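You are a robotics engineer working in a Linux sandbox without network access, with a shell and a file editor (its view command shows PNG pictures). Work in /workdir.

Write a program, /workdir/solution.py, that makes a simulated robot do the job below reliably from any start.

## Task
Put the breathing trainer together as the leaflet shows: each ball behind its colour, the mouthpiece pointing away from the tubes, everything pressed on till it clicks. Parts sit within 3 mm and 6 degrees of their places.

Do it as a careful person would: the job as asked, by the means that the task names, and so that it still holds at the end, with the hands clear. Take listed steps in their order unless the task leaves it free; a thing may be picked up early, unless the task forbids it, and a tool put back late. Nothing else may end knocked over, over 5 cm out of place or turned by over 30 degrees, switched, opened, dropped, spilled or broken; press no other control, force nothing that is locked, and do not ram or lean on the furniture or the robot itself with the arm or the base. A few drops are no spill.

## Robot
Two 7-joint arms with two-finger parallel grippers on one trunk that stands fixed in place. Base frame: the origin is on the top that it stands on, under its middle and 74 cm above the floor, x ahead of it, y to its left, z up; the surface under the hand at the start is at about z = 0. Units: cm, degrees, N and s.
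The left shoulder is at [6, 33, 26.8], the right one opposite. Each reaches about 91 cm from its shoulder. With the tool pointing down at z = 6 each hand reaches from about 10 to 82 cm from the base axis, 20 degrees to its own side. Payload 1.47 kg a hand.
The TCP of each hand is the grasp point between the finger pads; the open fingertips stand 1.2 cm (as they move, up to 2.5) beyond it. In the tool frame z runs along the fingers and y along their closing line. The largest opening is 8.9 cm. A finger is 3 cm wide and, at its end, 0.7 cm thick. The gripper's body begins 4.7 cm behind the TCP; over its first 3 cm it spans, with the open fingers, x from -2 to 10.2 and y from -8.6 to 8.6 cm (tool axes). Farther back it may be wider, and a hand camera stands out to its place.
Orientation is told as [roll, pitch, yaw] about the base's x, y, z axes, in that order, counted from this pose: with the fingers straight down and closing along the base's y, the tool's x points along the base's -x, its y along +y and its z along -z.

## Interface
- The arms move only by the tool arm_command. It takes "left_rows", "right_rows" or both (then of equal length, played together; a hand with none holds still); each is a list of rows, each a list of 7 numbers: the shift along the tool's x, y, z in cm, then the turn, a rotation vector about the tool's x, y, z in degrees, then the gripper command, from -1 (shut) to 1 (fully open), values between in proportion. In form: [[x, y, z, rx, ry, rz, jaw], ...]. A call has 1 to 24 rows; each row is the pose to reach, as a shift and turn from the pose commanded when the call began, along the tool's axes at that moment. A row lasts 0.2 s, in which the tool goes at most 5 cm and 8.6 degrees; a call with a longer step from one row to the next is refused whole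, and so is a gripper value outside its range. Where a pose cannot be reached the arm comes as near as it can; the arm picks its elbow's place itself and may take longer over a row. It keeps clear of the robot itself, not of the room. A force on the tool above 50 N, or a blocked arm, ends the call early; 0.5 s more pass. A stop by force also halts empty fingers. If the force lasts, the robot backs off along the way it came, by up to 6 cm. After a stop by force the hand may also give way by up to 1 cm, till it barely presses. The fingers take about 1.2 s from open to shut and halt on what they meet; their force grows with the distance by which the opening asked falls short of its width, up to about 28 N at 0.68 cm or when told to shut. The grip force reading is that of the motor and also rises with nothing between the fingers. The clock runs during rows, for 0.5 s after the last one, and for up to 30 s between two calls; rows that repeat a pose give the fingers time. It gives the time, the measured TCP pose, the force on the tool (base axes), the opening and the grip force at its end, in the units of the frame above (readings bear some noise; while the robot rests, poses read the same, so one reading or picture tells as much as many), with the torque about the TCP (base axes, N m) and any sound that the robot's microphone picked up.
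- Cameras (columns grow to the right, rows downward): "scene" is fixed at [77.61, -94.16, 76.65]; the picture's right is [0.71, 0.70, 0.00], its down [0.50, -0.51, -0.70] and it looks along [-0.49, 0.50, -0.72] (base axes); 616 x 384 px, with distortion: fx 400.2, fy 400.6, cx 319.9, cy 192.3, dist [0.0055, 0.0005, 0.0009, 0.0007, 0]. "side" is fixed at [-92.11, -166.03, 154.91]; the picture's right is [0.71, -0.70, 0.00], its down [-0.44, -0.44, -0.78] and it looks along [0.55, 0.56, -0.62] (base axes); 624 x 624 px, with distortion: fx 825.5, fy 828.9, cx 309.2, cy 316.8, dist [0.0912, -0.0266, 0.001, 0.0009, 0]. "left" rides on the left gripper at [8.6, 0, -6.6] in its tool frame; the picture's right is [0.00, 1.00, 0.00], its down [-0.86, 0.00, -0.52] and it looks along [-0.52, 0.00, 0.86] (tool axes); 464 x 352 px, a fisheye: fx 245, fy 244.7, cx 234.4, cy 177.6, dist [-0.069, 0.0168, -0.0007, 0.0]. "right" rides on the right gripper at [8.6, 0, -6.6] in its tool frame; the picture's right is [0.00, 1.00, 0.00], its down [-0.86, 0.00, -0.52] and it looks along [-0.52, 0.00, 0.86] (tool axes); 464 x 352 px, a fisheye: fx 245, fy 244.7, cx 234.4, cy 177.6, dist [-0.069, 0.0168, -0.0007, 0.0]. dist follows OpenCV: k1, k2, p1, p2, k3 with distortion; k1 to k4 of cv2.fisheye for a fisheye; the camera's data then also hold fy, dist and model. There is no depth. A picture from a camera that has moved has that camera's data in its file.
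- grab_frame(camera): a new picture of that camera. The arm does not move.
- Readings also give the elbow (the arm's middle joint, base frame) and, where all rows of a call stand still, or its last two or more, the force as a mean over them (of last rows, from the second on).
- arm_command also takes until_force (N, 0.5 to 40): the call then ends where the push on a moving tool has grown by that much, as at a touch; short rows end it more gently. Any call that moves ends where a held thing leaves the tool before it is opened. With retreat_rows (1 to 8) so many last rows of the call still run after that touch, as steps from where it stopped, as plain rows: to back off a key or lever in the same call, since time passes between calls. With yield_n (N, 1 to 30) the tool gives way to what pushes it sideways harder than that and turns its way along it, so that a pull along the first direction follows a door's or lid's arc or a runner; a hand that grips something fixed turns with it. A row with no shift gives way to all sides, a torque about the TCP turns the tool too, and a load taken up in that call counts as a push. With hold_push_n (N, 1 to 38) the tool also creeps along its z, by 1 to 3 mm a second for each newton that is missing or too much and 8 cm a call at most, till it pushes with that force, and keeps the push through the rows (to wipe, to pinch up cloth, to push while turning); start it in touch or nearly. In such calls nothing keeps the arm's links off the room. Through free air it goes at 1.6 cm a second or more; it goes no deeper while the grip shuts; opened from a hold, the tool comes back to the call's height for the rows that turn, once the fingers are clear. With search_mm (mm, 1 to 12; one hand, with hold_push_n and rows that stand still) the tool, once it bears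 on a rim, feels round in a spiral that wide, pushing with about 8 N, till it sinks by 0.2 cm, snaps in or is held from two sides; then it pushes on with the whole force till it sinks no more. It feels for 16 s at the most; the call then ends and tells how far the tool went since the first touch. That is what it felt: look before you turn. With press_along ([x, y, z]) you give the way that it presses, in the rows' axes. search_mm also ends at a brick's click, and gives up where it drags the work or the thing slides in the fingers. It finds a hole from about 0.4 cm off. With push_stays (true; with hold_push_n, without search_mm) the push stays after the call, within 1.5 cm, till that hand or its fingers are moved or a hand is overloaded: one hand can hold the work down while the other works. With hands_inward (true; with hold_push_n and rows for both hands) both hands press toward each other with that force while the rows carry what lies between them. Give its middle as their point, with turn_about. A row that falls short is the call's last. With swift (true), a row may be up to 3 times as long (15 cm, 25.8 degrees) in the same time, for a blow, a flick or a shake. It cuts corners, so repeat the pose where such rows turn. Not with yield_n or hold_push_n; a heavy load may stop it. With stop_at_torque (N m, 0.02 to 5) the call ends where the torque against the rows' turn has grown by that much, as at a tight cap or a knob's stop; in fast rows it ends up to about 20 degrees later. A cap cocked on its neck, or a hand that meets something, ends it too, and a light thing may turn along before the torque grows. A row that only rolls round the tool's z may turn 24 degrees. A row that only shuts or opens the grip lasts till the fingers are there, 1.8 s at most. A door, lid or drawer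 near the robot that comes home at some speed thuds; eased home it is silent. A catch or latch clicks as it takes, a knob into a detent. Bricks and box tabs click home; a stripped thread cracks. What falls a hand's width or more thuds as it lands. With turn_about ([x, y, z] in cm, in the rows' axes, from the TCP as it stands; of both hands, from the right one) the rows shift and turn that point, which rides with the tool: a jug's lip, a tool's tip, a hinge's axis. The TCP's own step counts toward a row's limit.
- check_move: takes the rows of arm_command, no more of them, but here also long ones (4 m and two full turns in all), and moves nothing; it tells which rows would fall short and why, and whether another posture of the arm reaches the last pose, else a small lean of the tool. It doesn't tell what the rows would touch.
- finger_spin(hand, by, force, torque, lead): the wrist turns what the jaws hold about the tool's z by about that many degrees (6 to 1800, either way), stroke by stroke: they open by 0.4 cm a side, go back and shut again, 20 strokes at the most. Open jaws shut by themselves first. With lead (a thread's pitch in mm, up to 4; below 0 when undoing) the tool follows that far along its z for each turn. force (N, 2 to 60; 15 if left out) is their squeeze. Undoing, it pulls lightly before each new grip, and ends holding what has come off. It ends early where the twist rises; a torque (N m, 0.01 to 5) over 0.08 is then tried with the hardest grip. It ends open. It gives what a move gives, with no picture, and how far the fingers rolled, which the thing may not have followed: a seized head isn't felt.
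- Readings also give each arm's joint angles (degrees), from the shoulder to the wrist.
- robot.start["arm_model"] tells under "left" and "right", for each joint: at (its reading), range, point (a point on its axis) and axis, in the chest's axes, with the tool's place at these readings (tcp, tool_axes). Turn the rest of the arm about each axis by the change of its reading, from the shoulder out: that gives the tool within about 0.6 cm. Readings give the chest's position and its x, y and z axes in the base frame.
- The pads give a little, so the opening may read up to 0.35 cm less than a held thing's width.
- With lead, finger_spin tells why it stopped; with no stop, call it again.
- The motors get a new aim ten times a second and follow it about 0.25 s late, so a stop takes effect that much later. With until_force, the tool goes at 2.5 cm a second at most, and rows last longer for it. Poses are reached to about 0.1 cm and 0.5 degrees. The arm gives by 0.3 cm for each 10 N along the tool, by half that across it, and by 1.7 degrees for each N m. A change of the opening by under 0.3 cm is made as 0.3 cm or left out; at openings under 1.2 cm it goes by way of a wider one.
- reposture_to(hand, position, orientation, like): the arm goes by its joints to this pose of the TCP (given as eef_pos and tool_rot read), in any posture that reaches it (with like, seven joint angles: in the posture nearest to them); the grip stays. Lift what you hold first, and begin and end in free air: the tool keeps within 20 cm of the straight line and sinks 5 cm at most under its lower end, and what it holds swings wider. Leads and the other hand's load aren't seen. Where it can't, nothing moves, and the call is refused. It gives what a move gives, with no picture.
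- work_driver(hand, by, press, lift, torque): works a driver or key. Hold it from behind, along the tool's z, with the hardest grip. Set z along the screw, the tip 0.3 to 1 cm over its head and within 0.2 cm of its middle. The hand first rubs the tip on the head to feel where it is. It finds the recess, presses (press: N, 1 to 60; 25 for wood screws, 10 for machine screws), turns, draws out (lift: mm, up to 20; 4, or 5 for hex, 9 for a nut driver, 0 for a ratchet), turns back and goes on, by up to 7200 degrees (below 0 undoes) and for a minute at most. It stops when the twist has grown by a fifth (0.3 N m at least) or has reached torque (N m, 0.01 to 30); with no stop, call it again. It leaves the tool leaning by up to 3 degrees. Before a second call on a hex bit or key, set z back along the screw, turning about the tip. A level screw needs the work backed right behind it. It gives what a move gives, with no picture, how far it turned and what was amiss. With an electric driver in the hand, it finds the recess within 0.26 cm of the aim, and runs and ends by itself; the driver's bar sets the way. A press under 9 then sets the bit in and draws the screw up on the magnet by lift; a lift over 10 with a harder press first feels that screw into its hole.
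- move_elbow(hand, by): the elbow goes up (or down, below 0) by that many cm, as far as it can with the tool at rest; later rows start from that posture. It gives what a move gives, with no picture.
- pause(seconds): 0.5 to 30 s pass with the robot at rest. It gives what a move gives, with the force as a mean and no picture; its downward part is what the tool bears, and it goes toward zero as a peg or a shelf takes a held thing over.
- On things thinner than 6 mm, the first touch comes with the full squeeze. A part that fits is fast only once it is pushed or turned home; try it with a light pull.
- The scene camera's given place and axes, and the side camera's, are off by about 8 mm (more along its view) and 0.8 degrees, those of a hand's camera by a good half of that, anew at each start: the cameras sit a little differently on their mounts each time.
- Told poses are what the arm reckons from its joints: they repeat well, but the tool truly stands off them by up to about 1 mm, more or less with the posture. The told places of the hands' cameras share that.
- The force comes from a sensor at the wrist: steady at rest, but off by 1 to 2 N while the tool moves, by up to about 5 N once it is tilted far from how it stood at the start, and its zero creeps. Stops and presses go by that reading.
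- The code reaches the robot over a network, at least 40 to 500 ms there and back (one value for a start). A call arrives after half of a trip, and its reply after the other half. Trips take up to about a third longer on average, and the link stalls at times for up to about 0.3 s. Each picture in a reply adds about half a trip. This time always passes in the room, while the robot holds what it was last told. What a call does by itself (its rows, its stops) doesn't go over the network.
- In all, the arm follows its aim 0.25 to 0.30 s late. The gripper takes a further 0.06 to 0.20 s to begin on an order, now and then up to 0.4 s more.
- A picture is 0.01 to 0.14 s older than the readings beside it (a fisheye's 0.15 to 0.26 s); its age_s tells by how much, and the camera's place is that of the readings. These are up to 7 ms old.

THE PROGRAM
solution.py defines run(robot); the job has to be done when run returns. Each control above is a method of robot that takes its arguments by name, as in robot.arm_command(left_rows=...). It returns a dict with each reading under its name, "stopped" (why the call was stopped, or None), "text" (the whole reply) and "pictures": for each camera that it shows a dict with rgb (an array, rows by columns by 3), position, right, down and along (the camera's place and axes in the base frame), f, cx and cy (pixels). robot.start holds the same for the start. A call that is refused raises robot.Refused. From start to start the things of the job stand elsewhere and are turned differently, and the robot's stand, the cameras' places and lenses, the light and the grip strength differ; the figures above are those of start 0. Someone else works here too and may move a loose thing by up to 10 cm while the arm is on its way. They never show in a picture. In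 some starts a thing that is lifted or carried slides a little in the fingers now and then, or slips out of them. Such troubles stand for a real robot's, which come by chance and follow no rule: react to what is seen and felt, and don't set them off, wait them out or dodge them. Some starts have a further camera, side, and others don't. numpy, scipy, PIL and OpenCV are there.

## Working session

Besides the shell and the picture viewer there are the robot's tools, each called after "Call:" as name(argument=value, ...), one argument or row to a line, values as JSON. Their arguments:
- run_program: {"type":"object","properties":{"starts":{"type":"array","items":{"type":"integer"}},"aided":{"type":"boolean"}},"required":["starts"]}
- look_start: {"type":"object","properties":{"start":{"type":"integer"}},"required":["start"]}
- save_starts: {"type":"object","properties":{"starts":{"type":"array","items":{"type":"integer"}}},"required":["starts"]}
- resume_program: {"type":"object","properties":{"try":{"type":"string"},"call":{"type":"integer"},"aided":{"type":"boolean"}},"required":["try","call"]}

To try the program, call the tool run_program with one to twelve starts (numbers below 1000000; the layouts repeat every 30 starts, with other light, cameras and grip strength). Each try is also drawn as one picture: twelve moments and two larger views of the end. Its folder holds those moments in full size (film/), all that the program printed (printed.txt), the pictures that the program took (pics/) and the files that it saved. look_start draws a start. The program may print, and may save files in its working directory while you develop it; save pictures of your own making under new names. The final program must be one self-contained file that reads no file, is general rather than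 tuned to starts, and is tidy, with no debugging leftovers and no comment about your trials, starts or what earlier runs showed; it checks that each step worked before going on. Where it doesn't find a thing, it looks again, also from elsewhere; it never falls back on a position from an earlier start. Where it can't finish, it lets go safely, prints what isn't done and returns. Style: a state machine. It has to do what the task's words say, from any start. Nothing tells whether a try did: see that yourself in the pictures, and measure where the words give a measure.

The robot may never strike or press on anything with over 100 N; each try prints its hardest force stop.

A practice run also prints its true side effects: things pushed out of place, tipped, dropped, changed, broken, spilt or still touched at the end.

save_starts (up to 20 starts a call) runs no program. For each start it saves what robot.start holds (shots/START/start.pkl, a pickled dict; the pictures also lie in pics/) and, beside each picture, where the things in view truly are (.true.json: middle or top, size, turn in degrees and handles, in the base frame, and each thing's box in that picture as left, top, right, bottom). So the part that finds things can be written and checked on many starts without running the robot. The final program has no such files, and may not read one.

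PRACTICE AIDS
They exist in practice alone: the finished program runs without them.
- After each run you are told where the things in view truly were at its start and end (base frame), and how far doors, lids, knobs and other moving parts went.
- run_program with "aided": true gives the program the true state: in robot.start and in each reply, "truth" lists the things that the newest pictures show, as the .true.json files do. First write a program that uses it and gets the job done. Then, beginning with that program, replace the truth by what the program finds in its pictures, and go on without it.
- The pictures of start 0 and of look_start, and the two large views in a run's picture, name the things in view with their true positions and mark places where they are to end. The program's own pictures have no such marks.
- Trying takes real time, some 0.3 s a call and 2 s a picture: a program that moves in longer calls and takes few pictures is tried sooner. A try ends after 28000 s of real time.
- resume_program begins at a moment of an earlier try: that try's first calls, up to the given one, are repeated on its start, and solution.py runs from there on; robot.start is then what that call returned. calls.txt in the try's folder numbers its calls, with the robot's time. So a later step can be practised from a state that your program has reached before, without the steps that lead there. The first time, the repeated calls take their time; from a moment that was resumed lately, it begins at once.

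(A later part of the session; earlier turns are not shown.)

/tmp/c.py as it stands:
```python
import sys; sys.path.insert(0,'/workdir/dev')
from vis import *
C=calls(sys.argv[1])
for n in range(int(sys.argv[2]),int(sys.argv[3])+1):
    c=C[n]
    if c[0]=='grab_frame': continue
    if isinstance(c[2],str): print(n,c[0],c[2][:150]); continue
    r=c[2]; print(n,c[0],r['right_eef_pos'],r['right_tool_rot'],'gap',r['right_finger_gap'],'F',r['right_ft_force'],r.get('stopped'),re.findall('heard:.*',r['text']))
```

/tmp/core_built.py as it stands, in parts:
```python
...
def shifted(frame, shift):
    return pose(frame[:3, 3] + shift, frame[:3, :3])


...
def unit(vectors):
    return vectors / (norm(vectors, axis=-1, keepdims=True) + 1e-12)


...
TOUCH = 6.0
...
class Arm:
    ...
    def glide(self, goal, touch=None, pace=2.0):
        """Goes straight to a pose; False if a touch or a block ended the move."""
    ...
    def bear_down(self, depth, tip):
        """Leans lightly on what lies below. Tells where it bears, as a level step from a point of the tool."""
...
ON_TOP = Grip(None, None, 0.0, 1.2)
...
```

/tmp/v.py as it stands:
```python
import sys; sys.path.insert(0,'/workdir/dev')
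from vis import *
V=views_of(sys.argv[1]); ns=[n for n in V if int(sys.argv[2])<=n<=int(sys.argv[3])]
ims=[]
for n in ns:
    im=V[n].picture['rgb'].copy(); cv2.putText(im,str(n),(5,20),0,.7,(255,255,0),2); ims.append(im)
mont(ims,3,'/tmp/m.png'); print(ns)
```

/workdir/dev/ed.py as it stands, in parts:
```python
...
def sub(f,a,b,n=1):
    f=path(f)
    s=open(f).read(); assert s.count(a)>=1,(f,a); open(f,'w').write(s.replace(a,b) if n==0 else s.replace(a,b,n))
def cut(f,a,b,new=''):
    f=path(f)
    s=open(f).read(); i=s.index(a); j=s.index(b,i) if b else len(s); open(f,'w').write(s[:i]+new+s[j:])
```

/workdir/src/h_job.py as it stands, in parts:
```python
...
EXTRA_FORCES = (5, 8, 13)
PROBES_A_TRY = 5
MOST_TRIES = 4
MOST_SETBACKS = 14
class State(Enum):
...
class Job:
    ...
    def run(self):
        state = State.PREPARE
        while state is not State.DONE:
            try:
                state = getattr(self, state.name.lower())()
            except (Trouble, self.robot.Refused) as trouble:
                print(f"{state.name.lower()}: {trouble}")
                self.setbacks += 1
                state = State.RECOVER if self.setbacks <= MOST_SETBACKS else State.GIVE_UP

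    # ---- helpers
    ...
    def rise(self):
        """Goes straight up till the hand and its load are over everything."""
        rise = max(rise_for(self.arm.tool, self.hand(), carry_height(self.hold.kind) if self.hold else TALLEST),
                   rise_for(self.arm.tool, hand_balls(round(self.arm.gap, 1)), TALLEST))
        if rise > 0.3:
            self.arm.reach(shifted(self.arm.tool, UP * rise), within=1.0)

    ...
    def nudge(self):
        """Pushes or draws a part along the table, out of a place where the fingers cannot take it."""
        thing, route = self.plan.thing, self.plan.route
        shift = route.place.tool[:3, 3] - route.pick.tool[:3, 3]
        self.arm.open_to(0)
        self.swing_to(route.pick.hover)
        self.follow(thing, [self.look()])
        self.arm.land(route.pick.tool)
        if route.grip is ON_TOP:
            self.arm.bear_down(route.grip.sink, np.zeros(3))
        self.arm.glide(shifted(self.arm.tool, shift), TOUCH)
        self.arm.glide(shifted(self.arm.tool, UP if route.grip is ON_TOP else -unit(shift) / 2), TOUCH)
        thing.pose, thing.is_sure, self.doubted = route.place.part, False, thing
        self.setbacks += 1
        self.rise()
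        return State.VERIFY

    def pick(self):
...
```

```bash
cd /workdir; sed -n '/^STUDY_BASE/,$p' runs/049_start264/log.txt | grep -v "^CHOOSE\|^RECOVER" | cut -c1-170 | head -60
```

```text
STUDY_BASE call 23 t None cpu 3
   spot tray 6 views [0.91 0.90 0.89 0.89 0.88]  ['at [19.47 -6.03 1.00]', 'at [29.75 34.15 1.00]']
   spot cover 6 views [0.85 0.84 0.44 0.43 0.41]  ['at [52.96 -53.45 0.90]']
   spot filter 6 views [0.78 0.77 0.75 0.64 0.44]  ['at [37.12 -37.84 1.81]']
   spot mouthpiece 6 views [0.89 0.86 0.54 0.51 0.50]  ['at [20.13 -53.98 1.26]']
   spot red ball 6 views [0.95 0.93 0.93 0.93 0.37]  ['at [18.86 -4.13 1.70]']
   spot yellow ball 6 views [0.89 0.89 0.89 0.89 0.23]  ['at [14.52 -0.77 1.70]']
   spot green ball 6 views [1.00 1.00 1.00 1.00 0.15]  ['at [15.50 -6.70 1.70]']
   lens [-0.23 0.12 -0.08 -0.10 0.58 0.03] [1.09 1.00 0.91] at [23.58 -27.48 6.85] ['red ball', 'yellow ball', 'green ball']
FIND call 35 t None cpu 19
   spot tube 2 views [1.00 1.00 1.00 1.00 0.95]  []
   spot tube 2 views [1.00 1.00 1.00 1.00 1.00]  []
   spot tube 6 views [1.00 1.00 0.95 0.95 0.95]  ['at [43.43 -31.35 1.35]']
VERIFY call 65 t None cpu 28
   spot tube 3 views [0.66 0.66 0.65 0.65 0.17]  ['at [43.63 -31.39 1.35]']
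   study tube True 3 views [0.71 0.69 0.69 0.68 0.67]  at [43.63 -31.39 1.35]
   plan ('tube', False, 'lean 0>0 cost 0.0', '[44.58 -37.06 1.35]', '[41.20 -35.83 1.35]')
NUDGE call 74 t None cpu 30
   track tube True 0.80/128 at [43.64 -31.43 1.35]
   bear 0 short [44.29 -31.59 5.14] cop [-1.55 0.14] F [-1.8, 0.1, 7.1]  n 82
VERIFY call 85 t 614.6 cpu 30
   spot tube 3 views [0.68 0.67 0.66 0.64 0.28]  ['at [43.60 -31.35 1.35]']
   study tube False 3 views [0.68 0.67 0.12 0.12 0.10]  at [40.24 -30.16 1.35]
   !! Trouble the tube is not where it was | call 94 tool [39.55 -27.53 22.40] gap 0.0 None None
FIND call 94 t None cpu 32
   spot tube 1 views [1.00 1.00 1.00 0.96 0.24]  []
   spot tube 1 views [0.31 0.30 0.26 0.25 0.24]  []
   spot tube 1 views [0.99 0.98 0.59 0.54 0.47]  []
   spot tube 1 views [0.37 0.30 0.26 0.26 0.17]  []
   spot tube 1 views [0.22 0.18 0.16 0.15 0.14]  []
   spot tube 1 views [0.96 0.96 0.65 0.64 0.29]  ['at [43.65 -31.30 1.35]']
VERIFY call 113 t None cpu 35
   spot tube 3 views [0.67 0.66 0.64 0.60 0.31]  ['at [43.59 -31.37 1.35]']
   study tube True 3 views [0.70 0.68 0.67 0.67 0.66]  at [43.59 -31.38 1.35]
   plan ('tube', False, 'lean 0>0 cost 0.0', '[42.70 -25.70 1.34]', '[39.31 -24.47 1.34]')
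NUDGE call 122 t None cpu 37
   track tube True 0.68/129 at [43.62 -31.39 1.35]
   bear 0 short [44.27 -31.52 5.17] cop [-1.52 0.61] F [-1.0, -0.1, 6.7]  n 130
VERIFY call 133 t 707.3 cpu 37
   spot tube 3 views [0.68 0.68 0.67 0.67 0.30]  ['at [41.55 -31.59 1.35]']
   study tube True 3 views [0.71 0.69 0.66 0.56 0.53]  at [41.55 -31.59 1.35]
   plan ('tube', False, 'lean 31>59 cost 11.0', '[42.42 -37.27 1.35]', '[36.00 -18.00 0.00]')
PICK call 142 t None cpu 52
   track tube True 0.66/130 at [41.51 -31.59 1.35]
   track tube True 0.73/176 0.69/306 0.68/305 at [41.55 -31.58 1.35]
   closed 2.72 27.6 [0.7, -0.1, 0.4]
   hold0 0.79/63 0.61 bias [-0.03 0.09 -0.10 0.24 -0.21 -0.41] at [41.55 -31.66 1.37]
CARRY call 156 t 768.7 cpu 52
   hold same 0.95 at [41.67 -31.63 17.41] n 158
SET_DOWN call 160 t 776.2 cpu 52
   hold same 0.93 at [35.88 -17.93 21.76] n 162
   hold same 0.95 at [35.90 -17.98 7.74] n 165
   plan ('tube', True, 'lean 0>0 cost 0.8', '[36.00 -18.00 0.00]', '[26.10 -24.89 1.65]')
PICK call 169 t 794.9 cpu 59
   track tube True 0.59/34 at [35.96 -18.16 5.75]
   track tube True 0.79/34 0.69/68 0.68/68 at [35.98 -18.16 5.75]
   closed 2.82 27.9 [0.7, 0.0, 0.5]
   hold0 0.87/67 0.81 bias [0.21 0.09 -0.08 0.04 0.11 0.00] at [35.88 -18.17 5.75]
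CARRY call 182 t 825.5 cpu 59
   hold same 0.89 at [35.87 -18.14 21.73] n 184
```

```bash
cd /workdir; python3 /tmp/c.py 049_start264 79 85 | cut -c1-220; python3 /tmp/c.py 049_start264 127 133 | cut -c1-220
```

```text
79 arm_command [44.26, -31.58, 5.79] [-0.1, 0.1, -20.1] gap 0.0 F [0.6, 0.2, -0.1] None []
80 arm_command [44.25, -31.59, 5.79] [0.2, -0.4, -19.6] gap 0.0 F [0.8, 0.1, 0.0] None []
81 arm_command [44.26, -31.59, 5.15] [0.2, -0.3, -19.6] gap 0.0 F [0.5, 0.2, 0.7] stopped in row 12 (right hand): the force on the tool changed by as much as was asked; the commanded pose now lies on the row's line, as f
82 arm_command [44.29, -31.59, 5.14] [0.2, -0.3, -19.6] gap 0.0 F [-1.8, 0.1, 7.1] None []
83 arm_command [43.77, -31.49, 5.21] [0.2, -0.9, -19.8] gap 0.0 F [0.5, 0.0, 0.1] stopped in row 1 (right hand): the force on the tool changed by as much as was asked; the commanded pose now lies on the row's line, as fa
84 arm_command [43.75, -31.48, 6.23] [0.3, -0.9, -19.8] gap 0.0 F [0.2, 0.1, 0.0] None []
85 arm_command [43.78, -31.46, 18.44] [0.3, -0.9, -19.8] gap 0.0 F [0.6, -0.2, -0.2] None []
127 arm_command [44.13, -31.52, 5.78] [0.2, 0.3, -19.9] gap 0.0 F [0.7, 0.0, 0.0] None []
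128 arm_command [44.18, -31.52, 5.82] [0.1, -0.2, -20.2] gap 0.0 F [0.6, 0.0, 0.1] None []
129 arm_command [44.17, -31.54, 5.17] [0.1, -0.1, -20.2] gap 0.0 F [0.4, -0.1, 0.5] stopped in row 11 (right hand): the force on the tool changed by as much as was asked; the commanded pose now lies on the row's line, as
130 arm_command [44.27, -31.52, 5.17] [0.1, -0.1, -20.2] gap 0.0 F [-1.0, -0.1, 6.7] None []
131 arm_command [42.2, -30.97, 5.21] [0.2, -0.7, -20.5] gap 0.0 F [0.5, 0.1, 1.0] stopped in row 2 (right hand): the force on the tool changed by as much as was asked; the commanded pose now lies on the row's line, as fa
132 arm_command [42.25, -30.99, 6.17] [0.2, -0.7, -20.5] gap 0.0 F [0.4, 0.1, 0.2] None []
133 arm_command [42.23, -31.0, 18.45] [0.2, -0.7, -20.5] gap 0.0 F [0.6, 0.0, 0.2] None []
```

```bash
cd /workdir/dev; python3 - <<'EOF'
from ed import *
cut('h_job','        if route.grip is ON_TOP:','        self.setbacks += 1\n        self.rise()\n        return State.VERIFY','''        if route.grip is ON_TOP:
            self.arm.bear_down(route.grip.sink, np.zeros(3))
            self.arm.glide(shifted(self.arm.tool, shift), DRAG_FORCE)
        else:
            self.arm.glide(shifted(self.arm.tool, shift), TOUCH)
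            self.arm.glide(shifted(self.arm.tool, -unit(shift) / 2), TOUCH)
        thing.pose = shifted(thing.pose, (self.arm.tool - route.pick.tool)[:3, 3] * (1, 1, 0))
        thing.is_sure, self.doubted = False, thing
''')
sub('h_job','PROBES_A_TRY = 5\n','DRAG_FORCE = 15\nPROBES_A_TRY = 5\n')
EOF
sed -n '/def nudge/,/def pick/p' ../src/h_job.py; cd ..; python3 dev/build.py log
```

```text
    def nudge(self):
        """Pushes or draws a part along the table, out of a place where the fingers cannot take it."""
        thing, route = self.plan.thing, self.plan.route
        shift = route.place.tool[:3, 3] - route.pick.tool[:3, 3]
        self.arm.open_to(0)
        self.swing_to(route.pick.hover)
        self.follow(thing, [self.look()])
        self.arm.land(route.pick.tool)
        if route.grip is ON_TOP:
            self.arm.bear_down(route.grip.sink, np.zeros(3))
            self.arm.glide(shifted(self.arm.tool, shift), DRAG_FORCE)
        else:
            self.arm.glide(shifted(self.arm.tool, shift), TOUCH)
            self.arm.glide(shifted(self.arm.tool, -unit(shift) / 2), TOUCH)
        thing.pose = shifted(thing.pose, (self.arm.tool - route.pick.tool)[:3, 3] * (1, 1, 0))
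        thing.is_sure, self.doubted = False, thing
        self.setbacks += 1
        self.rise()
        return State.VERIFY

    def pick(self):
```

Call:
run_program(
  starts=[255,266,267,268,269,270,271,272,273,274,275,276],
)

```text
start 255: the program ran to its end; ended at 615 s after 356 calls; force stops 0; side effects: none; picture: runs/050_start255/film.png
truly, at the start (base frame, cm): trainer base middle [18.0, -16.1, 6.9], turned 179.0 degrees; red ball middle [10.1, 4.4, 1.7], turned 152.0 degrees; yellow ball middle [15.9, 14.9, 1.7], turned 152.0 degrees; green ball middle [13.0, 9.6, 1.7], turned 152.0 degrees; clear tube middle [22.9, 11.1, 6.4], turned 152.0 degrees; clear tube middle [20.0, 5.8, 6.4], turned 152.0 degrees; clear tube middle [17.2, 0.6, 6.4], turned 152.0 degrees; trainer cover middle [34.1, -7.3, 0.9], turned -93.0 degrees; air filter middle [35.0, -34.3, 1.9], turned 172.0 degrees; mouthpiece middle [14.5, -40.4, 1.6], turned -39.0 degrees; leaflet middle [53.8, -17.3, 13.3], turned -91.0 degrees; filter holder middle [22.0, -29.0, 0.5], turned -90.0 degrees; blue lead middle [33.5, 24.7, 0.2]; peg drainer middle [16.5, 7.7, 1.0], turned -118.0 degrees; blue plug middle [18.7, 22.4, 0.6], turned -90.0 degrees; red lead middle [33.4, 33.7, 0.2]
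truly, at the end (base frame, cm): trainer base middle [17.9, -16.0, 6.9], turned 178.0 degrees; red ball middle [22.7, -18.6, 2.7], turned 122.0 degrees; yellow ball middle [18.9, -18.4, 2.7], turned 164.0 degrees; green ball middle [15.1, -18.3, 2.7], turned -54.0 degrees; clear tube middle [15.2, -18.3, 7.4], turned 88.0 degrees; clear tube middle [19.0, -18.4, 7.4], turned -46.0 degrees; clear tube middle [22.8, -18.5, 7.4], turned -77.0 degrees; trainer cover middle [17.9, -18.4, 13.4], turned 178.0 degrees; air filter middle [13.2, -12.8, 3.5], turned -159.0 degrees; mouthpiece middle [13.3, -11.8, 6.0], turned 178.0 degrees; filter holder middle [22.0, -29.0, 0.5], turned -90.0 degrees; peg drainer middle [16.5, 7.6, 1.0], turned -119.0 degrees; leaflet middle [53.8, -17.3, 13.3], turned -91.0 degrees; blue plug middle [18.7, 22.4, 0.6], turned -90.0 degrees; blue plug middle [18.7, 27.0, 0.6], turned -90.0 degrees
All steps are made.

start 266: the program ran to its end; ended at 753 s after 459 calls; force stops 0; side effects: none; picture: runs/050_start266/film.png
truly, at the start (base frame, cm): trainer base middle [22.5, -52.2, 6.9], turned -163.0 degrees; red ball middle [21.3, -43.1, 1.1], turned 175.0 degrees; yellow ball middle [22.0, -19.3, 1.7], turned 178.0 degrees; green ball middle [21.7, -25.3, 1.7], turned 178.0 degrees; clear tube middle [30.0, -19.6, 6.4], turned 178.0 degrees; clear tube middle [29.7, -25.6, 6.4], turned 178.0 degrees; clear tube middle [29.5, -31.6, 6.4], turned 178.0 degrees; trainer cover middle [43.8, -76.2, 0.9], turned -167.0 degrees; air filter middle [38.8, -55.4, 1.9], turned 40.0 degrees; mouthpiece middle [15.7, -67.6, 1.2], turned 8.0 degrees; blue lead middle [38.5, -10.3, 0.2]; red lead middle [38.4,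 -1.3, 0.2]; lead chart middle [59.1, 16.0, 8.9], turned -90.0 degrees; blue plug middle [23.7, -8.0, 0.6], turned -90.0 degrees; red plug middle [23.7, -3.6, 0.6], turned -90.0 degrees; blue plug middle [23.7, -12.6, 0.6], turned -90.0 degrees
truly, at the end (base frame, cm): trainer base middle [30.4, -48.0, 6.9], turned 59.0 degrees; red ball middle [25.9, -51.0, 2.7], turned 161.0 degrees; yellow ball middle [27.8, -47.7, 2.7], turned -170.0 degrees; green ball middle [29.7, -44.5, 2.7], turned -141.0 degrees; clear tube middle [29.7, -44.4, 7.4], turned 45.0 degrees; clear tube middle [27.8, -47.7, 7.4], turned -166.0 degrees; clear tube middle [25.8, -51.0, 7.4], turned 28.0 degrees; trainer cover middle [28.3, -46.8, 13.4], turned 60.0 degrees; air filter middle [35.4, -45.4, 3.5], turned 69.0 degrees; mouthpiece middle [36.3, -45.9, 6.0], turned 59.0 degrees; leaflet middle [55.8, -39.9, 13.3], turned -83.0 degrees; filter holder middle [27.0, -64.0, 0.5], turned -90.0 degrees; peg drainer middle [25.7, -25.5, 1.0], turned -92.0 degrees; blue plug middle [23.7, -12.6, 0.6], turned -90.0 degrees; blue lead middle [38.5, -10.3, 0.2]
pick: the base is not where it was
pick: the red ball is not where it was
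All steps are made.

start 267: the program ran to its end; ended at 831 s after 478 calls; force stops 0; side effects: none; picture: runs/050_start267/film.png
truly, at the start (base frame, cm): trainer base middle [19.9, -54.1, 6.9], turned -11.0 degrees; red ball middle [24.2, -38.4, 1.7], turned -157.0 degrees; yellow ball middle [19.6, -27.4, 1.7], turned -157.0 degrees; green ball middle [21.9, -32.9, 1.7], turned -157.0 degrees; clear tube middle [27.0, -24.3, 6.4], turned -157.0 degrees; clear tube middle [29.3, -29.8, 6.4], turned -157.0 degrees; clear tube middle [31.6, -35.3, 6.4], turned -157.0 degrees; trainer cover middle [36.6, -58.6, 0.9], turned 76.0 degrees; air filter middle [4.9, -61.1, 1.9], turned -143.0 degrees; mouthpiece middle [20.6, -78.5, 1.6], turned -86.0 degrees; lead chart middle [54.1, 11.0, 8.9], turned -90.0 degrees; red lead middle [33.4, -6.3, 0.2]; filter holder middle [22.0, -69.0, 0.5], turned -90.0 degrees; blue lead middle [33.4, -15.3, 0.2]; leaflet middle [83.1, -8.0, 13.3], turned 90.0 degrees; pad board middle [25.5, 11.0, 1.4], turned -90.0 degrees
truly, at the end (base frame, cm): trainer base middle [20.0, -54.3, 6.9], turned -11.0 degrees; red ball middle [15.7, -51.0, 2.7], turned 160.0 degrees; yellow ball middle [19.3, -51.7, 2.7], turned 75.0 degrees; green ball middle [23.2, -52.5, 2.7], turned -168.0 degrees; clear tube middle [23.1, -52.5, 7.4], turned 49.0 degrees; clear tube middle [19.4, -51.7, 7.4], turned -42.0 degrees; clear tube middle [15.7, -51.0, 7.4], turned 109.0 degrees; trainer cover middle [20.5, -52.0, 13.4], turned -11.0 degrees; air filter middle [24.1, -58.2, 3.5], turned -154.0 degrees; mouthpiece middle [23.9, -59.2, 6.0], turned -11.0 degrees; filter holder middle [22.0, -69.0, 0.5], turned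 -90.0 degrees; leaflet middle [53.8, -56.1, 13.3], turned -89.0 degrees; peg drainer middle [25.6, -31.4, 1.0], turned -67.0 degrees
pick: the part slipped out of the fingers
All steps are made.

start 268: the program ran to its end; ended at 879 s after 500 calls; force stops 0; side effects: none; picture: runs/050_start268/film.png
truly, at the start (base frame, cm): trainer base middle [35.0, -37.7, 6.9], turned 113.0 degrees; red ball middle [18.1, -23.3, 1.7], turned -165.0 degrees; yellow ball middle [15.0, -11.7, 1.7], turned -165.0 degrees; green ball middle [17.8, -15.3, 1.7], turned -93.0 degrees; clear tube middle [22.7, -9.6, 6.4], turned -165.0 degrees; clear tube middle [24.3, -15.4, 6.4], turned -165.0 degrees; clear tube middle [25.8, -21.2, 6.4], turned -165.0 degrees; trainer cover middle [44.0, -64.8, 0.9], turned -173.0 degrees; air filter middle [17.7, -58.9, 1.9], turned -46.0 degrees; mouthpiece middle [22.8, -66.7, 1.6], turned -49.0 degrees; blue lead middle [38.5, -0.3, 0.2]; red lead middle [38.4, 8.7, 0.2]; blue plug middle [23.7, -2.6, 0.6], turned -90.0 degrees; filter holder middle [27.0, -54.0, 0.5], turned -90.0 degrees; blue plug middle [23.7, 2.0, 0.6], turned -90.0 degrees; red plug middle [23.7, 6.4, 0.6], turned -90.0 degrees
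truly, at the end (base frame, cm): trainer base middle [35.3, -37.4, 6.9], turned 113.0 degrees; red ball middle [35.1, -42.8, 2.7], turned -165.0 degrees; yellow ball middle [33.6, -39.3, 2.7], turned 62.0 degrees; green ball middle [32.0, -35.8, 2.7], turned 148.0 degrees; clear tube middle [32.0, -35.9, 7.4], turned -22.0 degrees; clear tube middle [33.5, -39.4, 7.4], turned -111.0 degrees; clear tube middle [35.0, -42.8, 7.4], turned 144.0 degrees; trainer cover middle [33.1, -38.4, 13.4], turned 113.0 degrees; air filter middle [36.1, -31.8, 3.5], turned 8.0 degrees; mouthpiece middle [37.1, -31.4, 6.0], turned 112.0 degrees; leaflet middle [56.8, -26.7, 13.3], turned -96.0 degrees; filter holder middle [27.0, -54.0, 0.5], turned -90.0 degrees; peg drainer middle [20.3, -16.5, 1.0], turned -75.0 degrees; blue lead middle [38.5, -0.3, 0.2]; blue plug middle [23.7, -2.6, 0.6], turned -90.0 degrees; blue plug middle [23.7, 2.0, 0.6], turned -90.0 degrees
pick: the cover is not where it was
pick: the part slipped out of the fingers
square_up: the mouthpiece is not in its seat
All steps are made.

start 269: the program ran to its end; ended at 651 s after 425 calls; force stops 0; side effects: none; picture: runs/050_start269/film.png
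truly, at the start (base frame, cm): trainer base middle [22.2, -46.4, 6.9], turned 85.0 degrees; red ball middle [20.0, -28.0, 1.7], turned 151.0 degrees; yellow ball middle [25.8, -17.5, 1.7], turned 151.0 degrees; green ball middle [22.9, -22.7, 1.7], turned 151.0 degrees; clear tube middle [32.8, -21.3, 6.4], turned 151.0 degrees; clear tube middle [29.9, -26.5, 6.4], turned 151.0 degrees; clear tube middle [27.1, -31.8, 6.4], turned 151.0 degrees; trainer cover middle [34.2, -54.9, 0.9], turned -86.0 degrees; air filter middle [17.0, -61.4, 1.9], turned -53.0 degrees; mouthpiece middle [35.0, -69.3, 1.2], turned -177.0 degrees; blue lead middle [38.5, -5.3, 0.2]; red lead middle [38.4, 3.7, 0.2]; lead chart middle [59.1, 21.0, 8.9], turned -90.0 degrees; red plug middle [23.7, 1.4, 0.6], turned -90.0 degrees; blue plug middle [23.7, -3.0, 0.6], turned -90.0 degrees; filter holder middle [27.0, -59.0, 0.5], turned -90.0 degrees
truly, at the end (base frame, cm): trainer base middle [22.2, -46.1, 6.9], turned 84.0 degrees; red ball middle [19.5, -50.7, 2.7], turned -164.0 degrees; yellow ball middle [19.8, -46.9, 2.7], turned 140.0 degrees; green ball middle [20.1, -43.2, 2.7], turned -150.0 degrees; clear tube middle [20.1, -43.2, 7.4], turned 24.0 degrees; clear tube middle [19.7, -47.0, 7.4], turned 39.0 degrees; clear tube middle [19.4, -50.7, 7.4], turned 70.0 degrees; trainer cover middle [19.8, -45.9, 13.4], turned 85.0 degrees; air filter middle [25.7, -41.6, 3.5], turned -29.0 degrees; mouthpiece middle [26.7, -41.7, 6.0], turned 86.0 degrees; filter holder middle [27.0, -59.0, 0.5], turned -90.0 degrees; leaflet middle [50.5, -48.2, 13.3], turned -86.0 degrees; peg drainer middle [26.4, -24.6, 1.0], turned -119.0 degrees; blue plug middle [23.7, -7.6, 0.6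], turned -90.0 degrees
All steps are made.

start 270: the program ran to its end; ended at 910 s after 579 calls; force stops 0; side effects: none; picture: runs/050_start270/film.png
truly, at the start (base frame, cm): trainer base middle [25.7, -48.5, 6.9], turned -41.0 degrees; red ball middle [23.8, -30.8, 1.7], turned 169.0 degrees; yellow ball middle [26.1, -19.0, 1.7], turned 169.0 degrees; green ball middle [26.1, -26.5, 1.7], turned -137.0 degrees; clear tube middle [34.0, -20.6, 6.4], turned 169.0 degrees; clear tube middle [32.8, -26.4, 6.4], turned 169.0 degrees; clear tube middle [31.6, -32.3, 6.4], turned 169.0 degrees; trainer cover middle [45.5, -78.9, 0.9], turned 68.0 degrees; air filter middle [19.5, -65.4, 1.9], turned -168.0 degrees; mouthpiece middle [24.2, -75.7, 1.2], turned -62.0 degrees; red lead middle [38.4, -1.3, 0.2]; blue lead middle [38.4, -10.3, 0.2]; red plug middle [23.7, -3.6, 0.6], turned -90.0 degrees; blue plug middle [23.7, -8.0, 0.6], turned -90.0 degrees; red plug middle [23.7, 1.0, 0.6], turned -90.0 degrees; blue plug middle [23.7, -12.6, 0.6], turned -90.0 degrees
truly, at the end (base frame, cm): trainer base middle [26.1, -48.8, 6.9], turned -42.0 degrees; red ball middle [24.1, -43.6, 2.7], turned 8.0 degrees; yellow ball middle [26.9, -46.2, 2.7], turned 79.0 degrees; green ball middle [29.7, -48.8, 2.7], turned -153.0 degrees; clear tube middle [29.7, -48.9, 7.4], turned 122.0 degrees; clear tube middle [26.9, -46.3, 7.4], turned 93.0 degrees; clear tube middle [24.1, -43.7, 7.4], turned -42.0 degrees; trainer cover middle [27.7, -47.0, 13.4], turned -42.0 degrees; air filter middle [27.6, -54.3, 3.5], turned 44.0 degrees; mouthpiece middle [26.9, -55.0, 6.0], turned -44.0 degrees; filter holder middle [27.0, -64.0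, 0.5], turned -90.0 degrees; leaflet middle [55.4, -45.8, 13.3], turned -99.0 degrees; peg drainer middle [28.8, -25.8, 1.0], turned -101.0 degrees
feel: a part has come loose
feel: a part has come loose
pick: the mouthpiece is not where it was
All steps are made.

start 271: the program ran to its end; ended at 505 s after 326 calls; force stops 0; side effects: none; picture: runs/050_start271/film.png
truly, at the start (base frame, cm): trainer base middle [15.2, -50.3, 6.9], turned -56.0 degrees; red ball middle [26.8, -30.6, 1.7], turned 151.0 degrees; yellow ball middle [32.6, -20.1, 1.7], turned 151.0 degrees; green ball middle [29.7, -25.4, 1.7], turned 151.0 degrees; clear tube middle [39.6, -24.0, 6.4], turned 151.0 degrees; clear tube middle [36.7, -29.3, 6.4], turned 151.0 degrees; clear tube middle [33.8, -34.5, 6.4], turned 151.0 degrees; trainer cover middle [33.4, -53.0, 0.9], turned 72.0 degrees; air filter middle [19.8, -63.8, 1.9], turned 168.0 degrees; mouthpiece middle [33.2, -72.8, 1.6], turned -99.0 degrees; red lead middle [38.4, -1.3, 0.2]; blue lead middle [38.5, -10.3, 0.2]; red plug middle [23.7, -3.6, 0.6], turned -90.0 degrees; blue plug middle [23.7, -8.0, 0.6], turned -90.0 degrees; red plug middle [23.7, 1.0, 0.6], turned -90.0 degrees; blue plug middle [23.7, -12.6, 0.6], turned -90.0 degrees
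truly, at the end (base frame, cm): trainer base middle [15.2, -50.6, 6.9], turned -56.0 degrees; red ball middle [14.4, -45.2, 2.7], turned 90.0 degrees; yellow ball middle [16.5, -48.3, 2.7], turned 56.0 degrees; green ball middle [18.7, -51.5, 2.7], turned 91.0 degrees; clear tube middle [18.6, -51.5, 7.4], turned 79.0 degrees; clear tube middle [16.5, -48.4, 7.4], turned 78.0 degrees; clear tube middle [14.4, -45.2, 7.4], turned 79.0 degrees; trainer cover middle [17.2, -49.3, 13.4], turned -56.0 degrees; air filter middle [15.3, -56.3, 3.5], turned 83.0 degrees; mouthpiece middle [14.4, -56.9, 6.0], turned -56.0 degrees; filter holder middle [27.0, -64.0, 0.5], turned -90.0 degrees; peg drainer middle [33.2, -27.3, 1.0], turned -119.0 degrees
All steps are made.

start 272: the program ran to its end; ended at 651 s after 403 calls; force stops 0; side effects: none; picture: runs/050_start272/film.png
truly, at the start (base frame, cm): trainer base middle [16.8, -8.2, 6.9], turned 12.0 degrees; red ball middle [21.9, 7.5, 1.7], turned -149.0 degrees; yellow ball middle [15.7, 17.8, 1.7], turned -149.0 degrees; green ball middle [18.8, 12.6, 1.7], turned -149.0 degrees; clear tube middle [22.6, 21.9, 6.4], turned -149.0 degrees; clear tube middle [25.7, 16.7, 6.4], turned -149.0 degrees; clear tube middle [28.8, 11.6, 6.4], turned -149.0 degrees; trainer cover middle [28.4, -25.0, 0.9], turned 89.0 degrees; air filter middle [2.2, -15.9, 1.9], turned 179.0 degrees; mouthpiece middle [16.4, -20.8, 1.2], turned 8.0 degrees; leaflet middle [49.9, -15.1, 13.3], turned -91.0 degrees; peg drainer middle [22.3, 14.7, 1.0], turned -59.0 degrees; blue lead middle [33.5, 34.7, 0.2]; blue plug middle [18.7, 32.4, 0.6], turned -90.0 degrees; filter holder middle [22.0, -19.0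, 0.5], turned -90.0 degrees; blue plug middle [18.7, 37.0, 0.6], turned -90.0 degrees
truly, at the end (base frame, cm): trainer base middle [16.9, -8.6, 6.9], turned 11.0 degrees; red ball middle [11.6, -7.0, 2.7], turned -90.0 degrees; yellow ball middle [15.3, -6.4, 2.7], turned -179.0 degrees; green ball middle [19.1, -5.6, 2.7], turned 44.0 degrees; clear tube middle [15.3, -6.4, 7.4], turned 56.0 degrees; clear tube middle [19.1, -5.7, 7.4], turned -67.0 degrees; clear tube middle [11.6, -7.1, 7.4], turned -50.0 degrees; trainer cover middle [16.4, -6.2, 13.4], turned 11.0 degrees; air filter middle [22.2, -10.6, 3.5], turned -20.0 degrees; mouthpiece middle [22.4, -11.6, 6.0], turned 11.0 degrees; filter holder middle [22.0, -19.0, 0.5], turned -90.0 degrees; leaflet middle [49.9, -15.1, 13.3], turned -91.0 degrees; peg drainer middle [22.2, 14.7, 1.0], turned -59.0 degrees
pick: the part slipped out of the fingers
All steps are made. The last look could not confirm: tube behind the yellow dot, tube behind the green dot.

start 273: the program ran to its end; ended at 804 s after 531 calls; force stops 0; side effects: none; picture: runs/050_start273/film.png
truly, at the start (base frame, cm): trainer base middle [22.2, -49.2, 6.9], turned -36.0 degrees; red ball middle [28.9, -31.8, 1.7], turned 176.0 degrees; yellow ball middle [29.7, -19.8, 1.7], turned 176.0 degrees; green ball middle [30.5, -27.9, 1.7], turned 69.0 degrees; clear tube middle [37.7, -20.4, 6.4], turned 176.0 degrees; clear tube middle [37.3, -26.4, 6.4], turned 176.0 degrees; clear tube middle [36.9, -32.3, 6.4], turned 176.0 degrees; trainer cover middle [39.6, -76.0, 0.9], turned -180.0 degrees; air filter middle [38.7, -47.1, 1.9], turned -98.0 degrees; mouthpiece middle [20.6, -76.2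, 1.6], turned -82.0 degrees; blue lead middle [38.5, -10.3, 0.2]; red lead middle [38.4, -1.3, 0.2]; leaflet middle [56.5, -45.4, 13.3], turned -96.0 degrees; lead chart middle [59.1, 16.0, 8.9], turned -90.0 degrees; blue plug middle [23.7, -8.0, 0.6], turned -90.0 degrees; red plug middle [23.7, -3.6, 0.6], turned -90.0 degrees
truly, at the end (base frame, cm): trainer base middle [22.7, -49.5, 6.9], turned -37.0 degrees; red ball middle [20.2, -44.5, 2.7], turned 105.0 degrees; yellow ball middle [23.3, -46.9, 2.7], turned 84.0 degrees; green ball middle [26.3, -49.1, 2.7], turned 157.0 degrees; clear tube middle [26.3, -49.2, 7.4], turned 128.0 degrees; clear tube middle [23.3, -46.9, 7.4], turned -98.0 degrees; clear tube middle [20.3, -44.6, 7.4], turned 173.0 degrees; trainer cover middle [24.2, -47.6, 13.4], turned -37.0 degrees; air filter middle [24.7, -54.8, 3.5], turned -175.0 degrees; mouthpiece middle [24.1, -55.6, 6.0], turned -37.0 degrees; filter holder middle [27.0, -64.0, 0.5], turned -90.0 degrees; peg drainer middle [33.3, -26.1, 1.0], turned -94.0 degrees; leaflet middle [56.5, -45.4, 13.3], turned -96.0 degrees
feel: a part has come loose
pick: the part slipped out of the fingers
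All steps are made.

start 274: the program ran to its end; ended at 594 s after 383 calls; force stops 0; side effects: none; picture: runs/050_start274/film.png
truly, at the start (base frame, cm): trainer base middle [22.8, -51.0, 6.9], turned 17.0 degrees; red ball middle [17.1, -30.8, 1.7], turned -180.0 degrees; yellow ball middle [15.2, -17.6, 1.7], turned -167.0 degrees; green ball middle [17.1, -24.8, 1.7], turned -180.0 degrees; clear tube middle [25.0, -18.8, 6.4], turned -180.0 degrees; clear tube middle [25.1, -24.8, 6.4], turned -180.0 degrees; clear tube middle [25.1, -30.8, 6.4], turned -180.0 degrees; trainer cover middle [43.9, -75.1, 0.9], turned 154.0 degrees; air filter middle [36.9, -61.5, 1.9], turned 159.0 degrees; mouthpiece middle [14.1, -71.0, 1.6], turned -95.0 degrees; red lead middle [38.4, -1.3, 0.2]; blue lead middle [38.5, -10.3, 0.2]; lead chart middle [59.1, 16.0, 8.9], turned -90.0 degrees; red plug middle [23.7, 1.0, 0.6], turned -90.0 degrees; red plug middle [23.7, -3.6, 0.6], turned -90.0 degrees; pad board middle [30.5, 16.0, 1.4], turned -90.0 degrees
truly, at the end (base frame, cm): trainer base middle [18.6, -44.1, 6.9], turned 18.0 degrees; red ball middle [13.2, -43.2, 2.7], turned 120.0 degrees; yellow ball middle [16.8, -42.0, 2.7], turned 77.0 degrees; green ball middle [20.4, -40.9, 2.7], turned -177.0 degrees; clear tube middle [16.8, -42.1, 7.4], turned 168.0 degrees; clear tube middle [13.2, -43.3, 7.4], turned 63.0 degrees; clear tube middle [20.4, -41.0, 7.4], turned -178.0 degrees; trainer cover middle [17.8, -41.8, 13.4], turned 18.0 degrees; air filter middle [24.1, -45.5, 3.5], turned 147.0 degrees; mouthpiece middle [24.4, -46.5, 6.0], turned 17.0 degrees; filter holder middle [27.0, -64.0, 0.5], turned -90.0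 degrees; peg drainer middle [21.0, -24.8, 1.0], turned -90.0 degrees; leaflet middle [58.0, -42.8, 13.3], turned -88.0 degrees; blue plug middle [23.7, -12.6, 0.6], turned -90.0 degrees; blue plug middle [23.7, -8.0, 0.6], turned -90.0 degrees; blue lead middle [38.5, -10.3, 0.2]
study_base: the base is not where it was
carry: the part slipped out of the fingers
check: the arm was stopped in mid-swing
All steps are made.

start 275: the program ran to its end; ended at 866 s after 478 calls; force stops 0; side effects: none; picture: runs/050_start275/film.png
truly, at the start (base frame, cm): trainer base middle [16.9, -15.5, 6.9], turned 76.0 degrees; red ball middle [11.2, 2.4, 1.7], turned 175.0 degrees; yellow ball middle [12.2, 14.4, 1.7], turned 175.0 degrees; green ball middle [11.7, 8.4, 1.7], turned 175.0 degrees; clear tube middle [20.2, 13.7, 6.4], turned 175.0 degrees; clear tube middle [19.7, 7.7, 6.4], turned 175.0 degrees; clear tube middle [19.1, 1.7, 6.4], turned 175.0 degrees; trainer cover middle [38.4, -10.9, 0.9], turned 78.0 degrees; air filter middle [28.9, -28.1, 1.9], turned -111.0 degrees; mouthpiece middle [11.9, -41.1, 1.2], turned 112.0 degrees; leaflet middle [54.6, -15.5, 13.3], turned -91.0 degrees; blue lead middle [33.5, 24.7, 0.2]; peg drainer middle [15.7, 8.1, 1.0], turned -95.0 degrees; filter holder middle [22.0, -29.0, 0.5], turned -90.0 degrees; blue plug middle [18.7, 22.4, 0.6], turned -90.0 degrees; red lead middle [33.4, 33.7, 0.2]
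truly, at the end (base frame, cm): trainer base middle [16.9, -15.5, 6.9], turned 76.0 degrees; red ball middle [11.2, 2.4, 1.7], turned 175.0 degrees; yellow ball middle [12.2, 14.4, 1.7], turned 175.0 degrees; green ball middle [11.7, 8.4, 1.7], turned 175.0 degrees; clear tube middle [14.3, -16.0, 7.4], turned -176.0 degrees; clear tube middle [13.4, -19.7, 7.4], turned -88.0 degrees; clear tube middle [15.6, -25.3, 2.5], turned 133.0 degrees; trainer cover middle [38.4, -10.9, 0.9], turned 78.0 degrees; air filter middle [28.9, -28.1, 1.9], turned -111.0 degrees; mouthpiece middle [11.9, -41.1, 1.2], turned 112.0 degrees; filter holder middle [22.0, -29.0, 0.5], turned -90.0 degrees
carry: the part slipped out of the fingers
align: the hand met something on its way
pick: the tube is not where it was
pick: the tube is not where it was
pick: the tube is not where it was
pick: the tube is not where it was
find: the tube is nowhere to be seen
pick: the tube is not where it was
pick: the tube is not where it was
pick: the tube is not where it was
pick: the tube is not where it was
pick: the tube is not where it was
pick: the tube is not where it was
find: the tube is nowhere to be seen
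pick: the tube is not where it was
pick: the tube is not where it was
pick: the tube is not where it was
pick: the tube is not where it was
pick: the tube is not where it was
pick: the tube is not where it was
pick: the tube is not where it was
find: the tube is nowhere to be seen
Not done: tube behind the green dot, red ball, yellow ball, green ball, cover, filter, mouthpiece

start 276: the program ran to its end; ended at 666 s after 379 calls; force stops 0; side effects: none; picture: runs/050_start276/film.png
truly, at the start (base frame, cm): trainer base middle [30.3, -47.3, 6.9], turned 95.0 degrees; red ball middle [16.9, -29.6, 1.7], turned 150.0 degrees; yellow ball middle [22.8, -19.2, 1.7], turned 150.0 degrees; green ball middle [19.8, -24.4, 1.7], turned 150.0 degrees; clear tube middle [29.8, -23.2, 6.4], turned 150.0 degrees; clear tube middle [26.8, -28.4, 6.4], turned 150.0 degrees; clear tube middle [23.8, -33.6, 6.4], turned 150.0 degrees; trainer cover middle [44.8, -69.3, 0.9], turned -88.0 degrees; air filter middle [17.1, -48.3, 1.9], turned -22.0 degrees; mouthpiece middle [27.1, -71.9, 1.6], turned -72.0 degrees; red lead middle [38.4, -1.3, 0.2]; blue lead middle [38.4, -10.3, 0.2]; lead chart middle [59.1, 16.0, 8.9], turned -90.0 degrees; red plug middle [23.7, -3.6, 0.6], turned -90.0 degrees; red plug middle [23.7, 1.0, 0.6], turned -90.0 degrees; blue plug middle [23.7, -8.0, 0.6], turned -90.0 degrees
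truly, at the end (base frame, cm): trainer base middle [29.7, -51.0, 6.9], turned -91.0 degrees; red ball middle [32.1, -46.2, 2.7], turned 67.0 degrees; yellow ball middle [32.1, -49.9, 2.7], turned 165.0 degrees; green ball middle [32.0, -53.7, 2.7], turned 28.0 degrees; clear tube middle [32.0, -53.7, 7.4], turned -121.0 degrees; clear tube middle [32.1, -49.9, 7.4], turned 44.0 degrees; clear tube middle [32.2, -46.1, 7.4], turned 120.0 degrees; trainer cover middle [32.1, -51.0, 13.4], turned -91.0 degrees; air filter middle [26.6, -55.7, 3.5], turned -142.0 degrees; mouthpiece middle [25.6, -55.7, 6.0], turned -90.0 degrees; filter holder middle [27.0, -64.0, 0.5], turned -90.0 degrees; leaflet middle [51.3, -36.9, 13.3], turned -88.0 degrees; peg drainer middle [23.3, -26.3, 1.0], turned -120.0 degrees
All steps are made. The last look could not confirm: tube behind the yellow dot, tube behind the green dot.
```

```bash
cd /workdir; grep -n "" runs/050_start275/log.txt | sed -n '/slipped/,$p' | grep -v "CHOOSE\|RECOVER" | cut -c1-190 | head -75
```

```text
27:   !! Trouble the part slipped out of the fingers | call 57 tool [13.60 -19.40 26.77] gap 0.0 stopped (right hand): the held thing left the tool; the commanded pose is now the measured on
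30:CHECK call 57 t 108.7 cpu 30
31:   track base True 0.98/233 0.94/232 at [16.95 -15.71 6.85]
32:   inseat tube behind the red dot False 0.00/99 [0.00 0.00 0.00 0.00 0.00 0.00] at [13.40 -19.85 7.40]
33:   track base True 0.97/228 0.86/228 at [16.93 -15.68 6.85]
34:   inseat tube behind the red dot False 0.00/92 [-0.00 0.00 0.00 0.00 0.00 0.00] at [13.38 -19.82 7.40]
35:STUDY_SEAT call 63 t None cpu 30
36:   track base True 0.99/193 0.90/420 0.89/420 at [16.98 -15.66 6.85]
37:   stuck 2 views [0.12 0.12 0.10 0.06 0.06]  []
39:   plan ('tube', True, 'lean 11>11 cost 1.5', '[19.77 7.57 0.65]', '[13.45 -19.82 1.65]')
40:PICK call 69 t None cpu 40
41:   track tube True 0.65/37 at [19.61 7.62 6.40]
42:   track tube True 0.75/56 0.70/93 0.69/93 at [19.62 7.56 6.40]
43:   closed 2.76 28.3 [0.2, 0.0, 0.3]
44:   hold0 0.96/67 0.92 bias [-0.11 0.01 -0.12 0.24 -0.22 -0.05] at [19.65 7.39 6.36]
45:CARRY call 82 t 150.3 cpu 40
46:   hold same 0.92 at [19.55 7.36 21.67] n 84
47:ALIGN call 85 t 155.5 cpu 40
48:   hold same 0.94 at [13.54 -19.86 21.75] n 87
49:   track base True 0.98/122 0.98/122 at [17.08 -15.66 6.85]
50:   !! Trouble the hand met something on its way | call 88 tool [13.56 -19.68 15.86] gap 2.76 stopped in row 7 (right hand): the force on the tool changed by as much as was asked; the comm
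53:CARRY call 89 t 164.0 cpu 40
54:   hold (1, 0.92) 0.83/67 saw [-0.03 0.00 0.04 0.00 -0.48 0.00]  gap 2.76 at [13.65 -19.73 21.75] n 91
55:ALIGN call 92 t 167.1 cpu 40
56:   hold same 0.96 at [13.66 -19.92 21.71] n 94
57:   track base True 0.87/155 0.87/155 at [17.02 -15.74 6.85]
58:   hold same 0.82 at [13.63 -19.98 9.42] n 97
59:   track base True 0.85/203 0.88/362 0.87/359 at [17.02 -15.70 6.85]
60:FEEL call 97 t None cpu 41
61:   bear 0 short [0.03 0.02 0.64] cop [0.20 -1.48] F [-0.6, -0.8, 7.5]  n 100
62:   hold same 0.84 at [13.59 -20.01 8.44] n 103
63:   bear 0 short [0.02 0.13 0.63] cop [-0.17 -1.43] F [-0.1, -0.9, 6.8]  n 107
64:   hold same 0.82 at [13.54 -19.89 8.38] n 110
65:   bear 0 short [0.06 0.31 0.08] cop [0.35 1.14] F [0.0, -0.8, 7.1]  n 115
66:PRESS_ON call 115 t 194.8 cpu 41
67:   sink True [0.23 14.90] short [0.06 0.31 -0.06] F [-0.9, -0.7, 1.4] ['heard: snap'] n 116
69:   plan ('tube', True, 'lean 11>11 cost 1.1', '[20.34 13.56 0.65]', '[14.42 -16.19 1.65]')
70:PICK call 118 t 200.1 cpu 50
71:   track tube True 0.73/37 at [20.27 13.49 6.40]
72:   track tube True 0.84/57 0.78/94 0.78/94 at [20.25 13.54 6.40]
73:   closed 2.76 27.5 [0.5, 0.0, 0.3]
74:   hold0 0.84/68 0.73 bias [0.13 0.00 -0.16 0.42 -0.29 -0.08] at [20.33 13.52 6.39]
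75:CARRY call 131 t 228.6 cpu 50
76:   hold same 0.90 at [20.35 13.45 21.73] n 133
77:ALIGN call 134 t 231.9 cpu 50
78:   hold same 0.90 at [14.55 -16.19 21.74] n 136
79:   track base True 0.95/161 0.97/161 at [16.99 -15.64 6.85]
80:   hold same 0.92 at [14.50 -16.16 9.50] n 139
81:   track base True 0.82/148 0.96/308 0.96/308 at [16.99 -15.61 6.85]
82:FEEL call 139 t None cpu 50
83:   bear 0 short [-0.02 -0.02 0.08] cop [0.22 0.70] F [-0.8, -2.3, 8.4]  n 144
84:PRESS_ON call 144 t 246.4 cpu 50
85:   sink True [0.23 13.60] short [0.02 0.06 -0.04] F [-0.7, 0.1, 0.8] ['heard: snap'] n 145
87:FIND call 147 t 251.8 cpu 50
88:   spot tube 2 views [1.00 1.00 1.00 1.00 1.00]  ['at [30.35 21.14 6.40]']
90:   plan ('tube', True, 'lean 0>0 cost 0.7', '[30.35 21.14 0.65]', '[15.34 -12.40 1.65]')
91:PICK call 153 t None cpu 59
92:   track tube False 0.00/36 at [30.35 21.14 6.40]
93:   !! Trouble the tube is not where it was | call 157 tool [30.29 21.18 26.74] gap 4.44 None None
96:FIND call 157 t None cpu 59
97:   spot tube 2 views [1.00 1.00 1.00 1.00 0.98]  []
98:   spot tube 6 views [0.95 0.94 0.88 0.88 0.88]  []
99:   spot tube 1 views [1.00 1.00 1.00 0.99 0.25]  []
100:   spot tube 1 views [1.00 0.96 0.96 0.64 0.21]  []
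101:   spot tube 1 views [1.00 1.00 1.00 0.26 0.24]  []
102:   spot tube 1 views [0.43 0.41 0.21 0.21 0.18]  ['at [41.61 21.57 5.75]']
104:   plan ('tube', True, 'lean 0>0 cost 0.7', '[41.61 21.57 0.00]', '[15.34 -12.40 1.65]')
105:PICK call 194 t None cpu 76
106:   track tube False 0.20/35 at [41.61 21.57 5.75]
107:   !! Trouble the tube is not where it was | call 198 tool [41.64 21.61 26.75] gap 4.44 None None
110:FIND call 198 t None cpu 76
111:   spot tube 1 views [1.00 0.39 0.25 0.20 0.16]  []
112:   spot tube 1 views [1.00 0.40 0.16 0.13 0.12]  []
113:   spot tube 1 views [1.00 0.35 0.34 0.26 0.24]  []
114:   spot tube 1 views [1.00 0.26 0.21 0.15 0.12]  []
```

```bash
cd /workdir; python3 /tmp/v.py 050_start275 58 98
```

```text
[60, 63, 66, 69, 73, 76, 81, 84, 87, 91, 94, 97]
```

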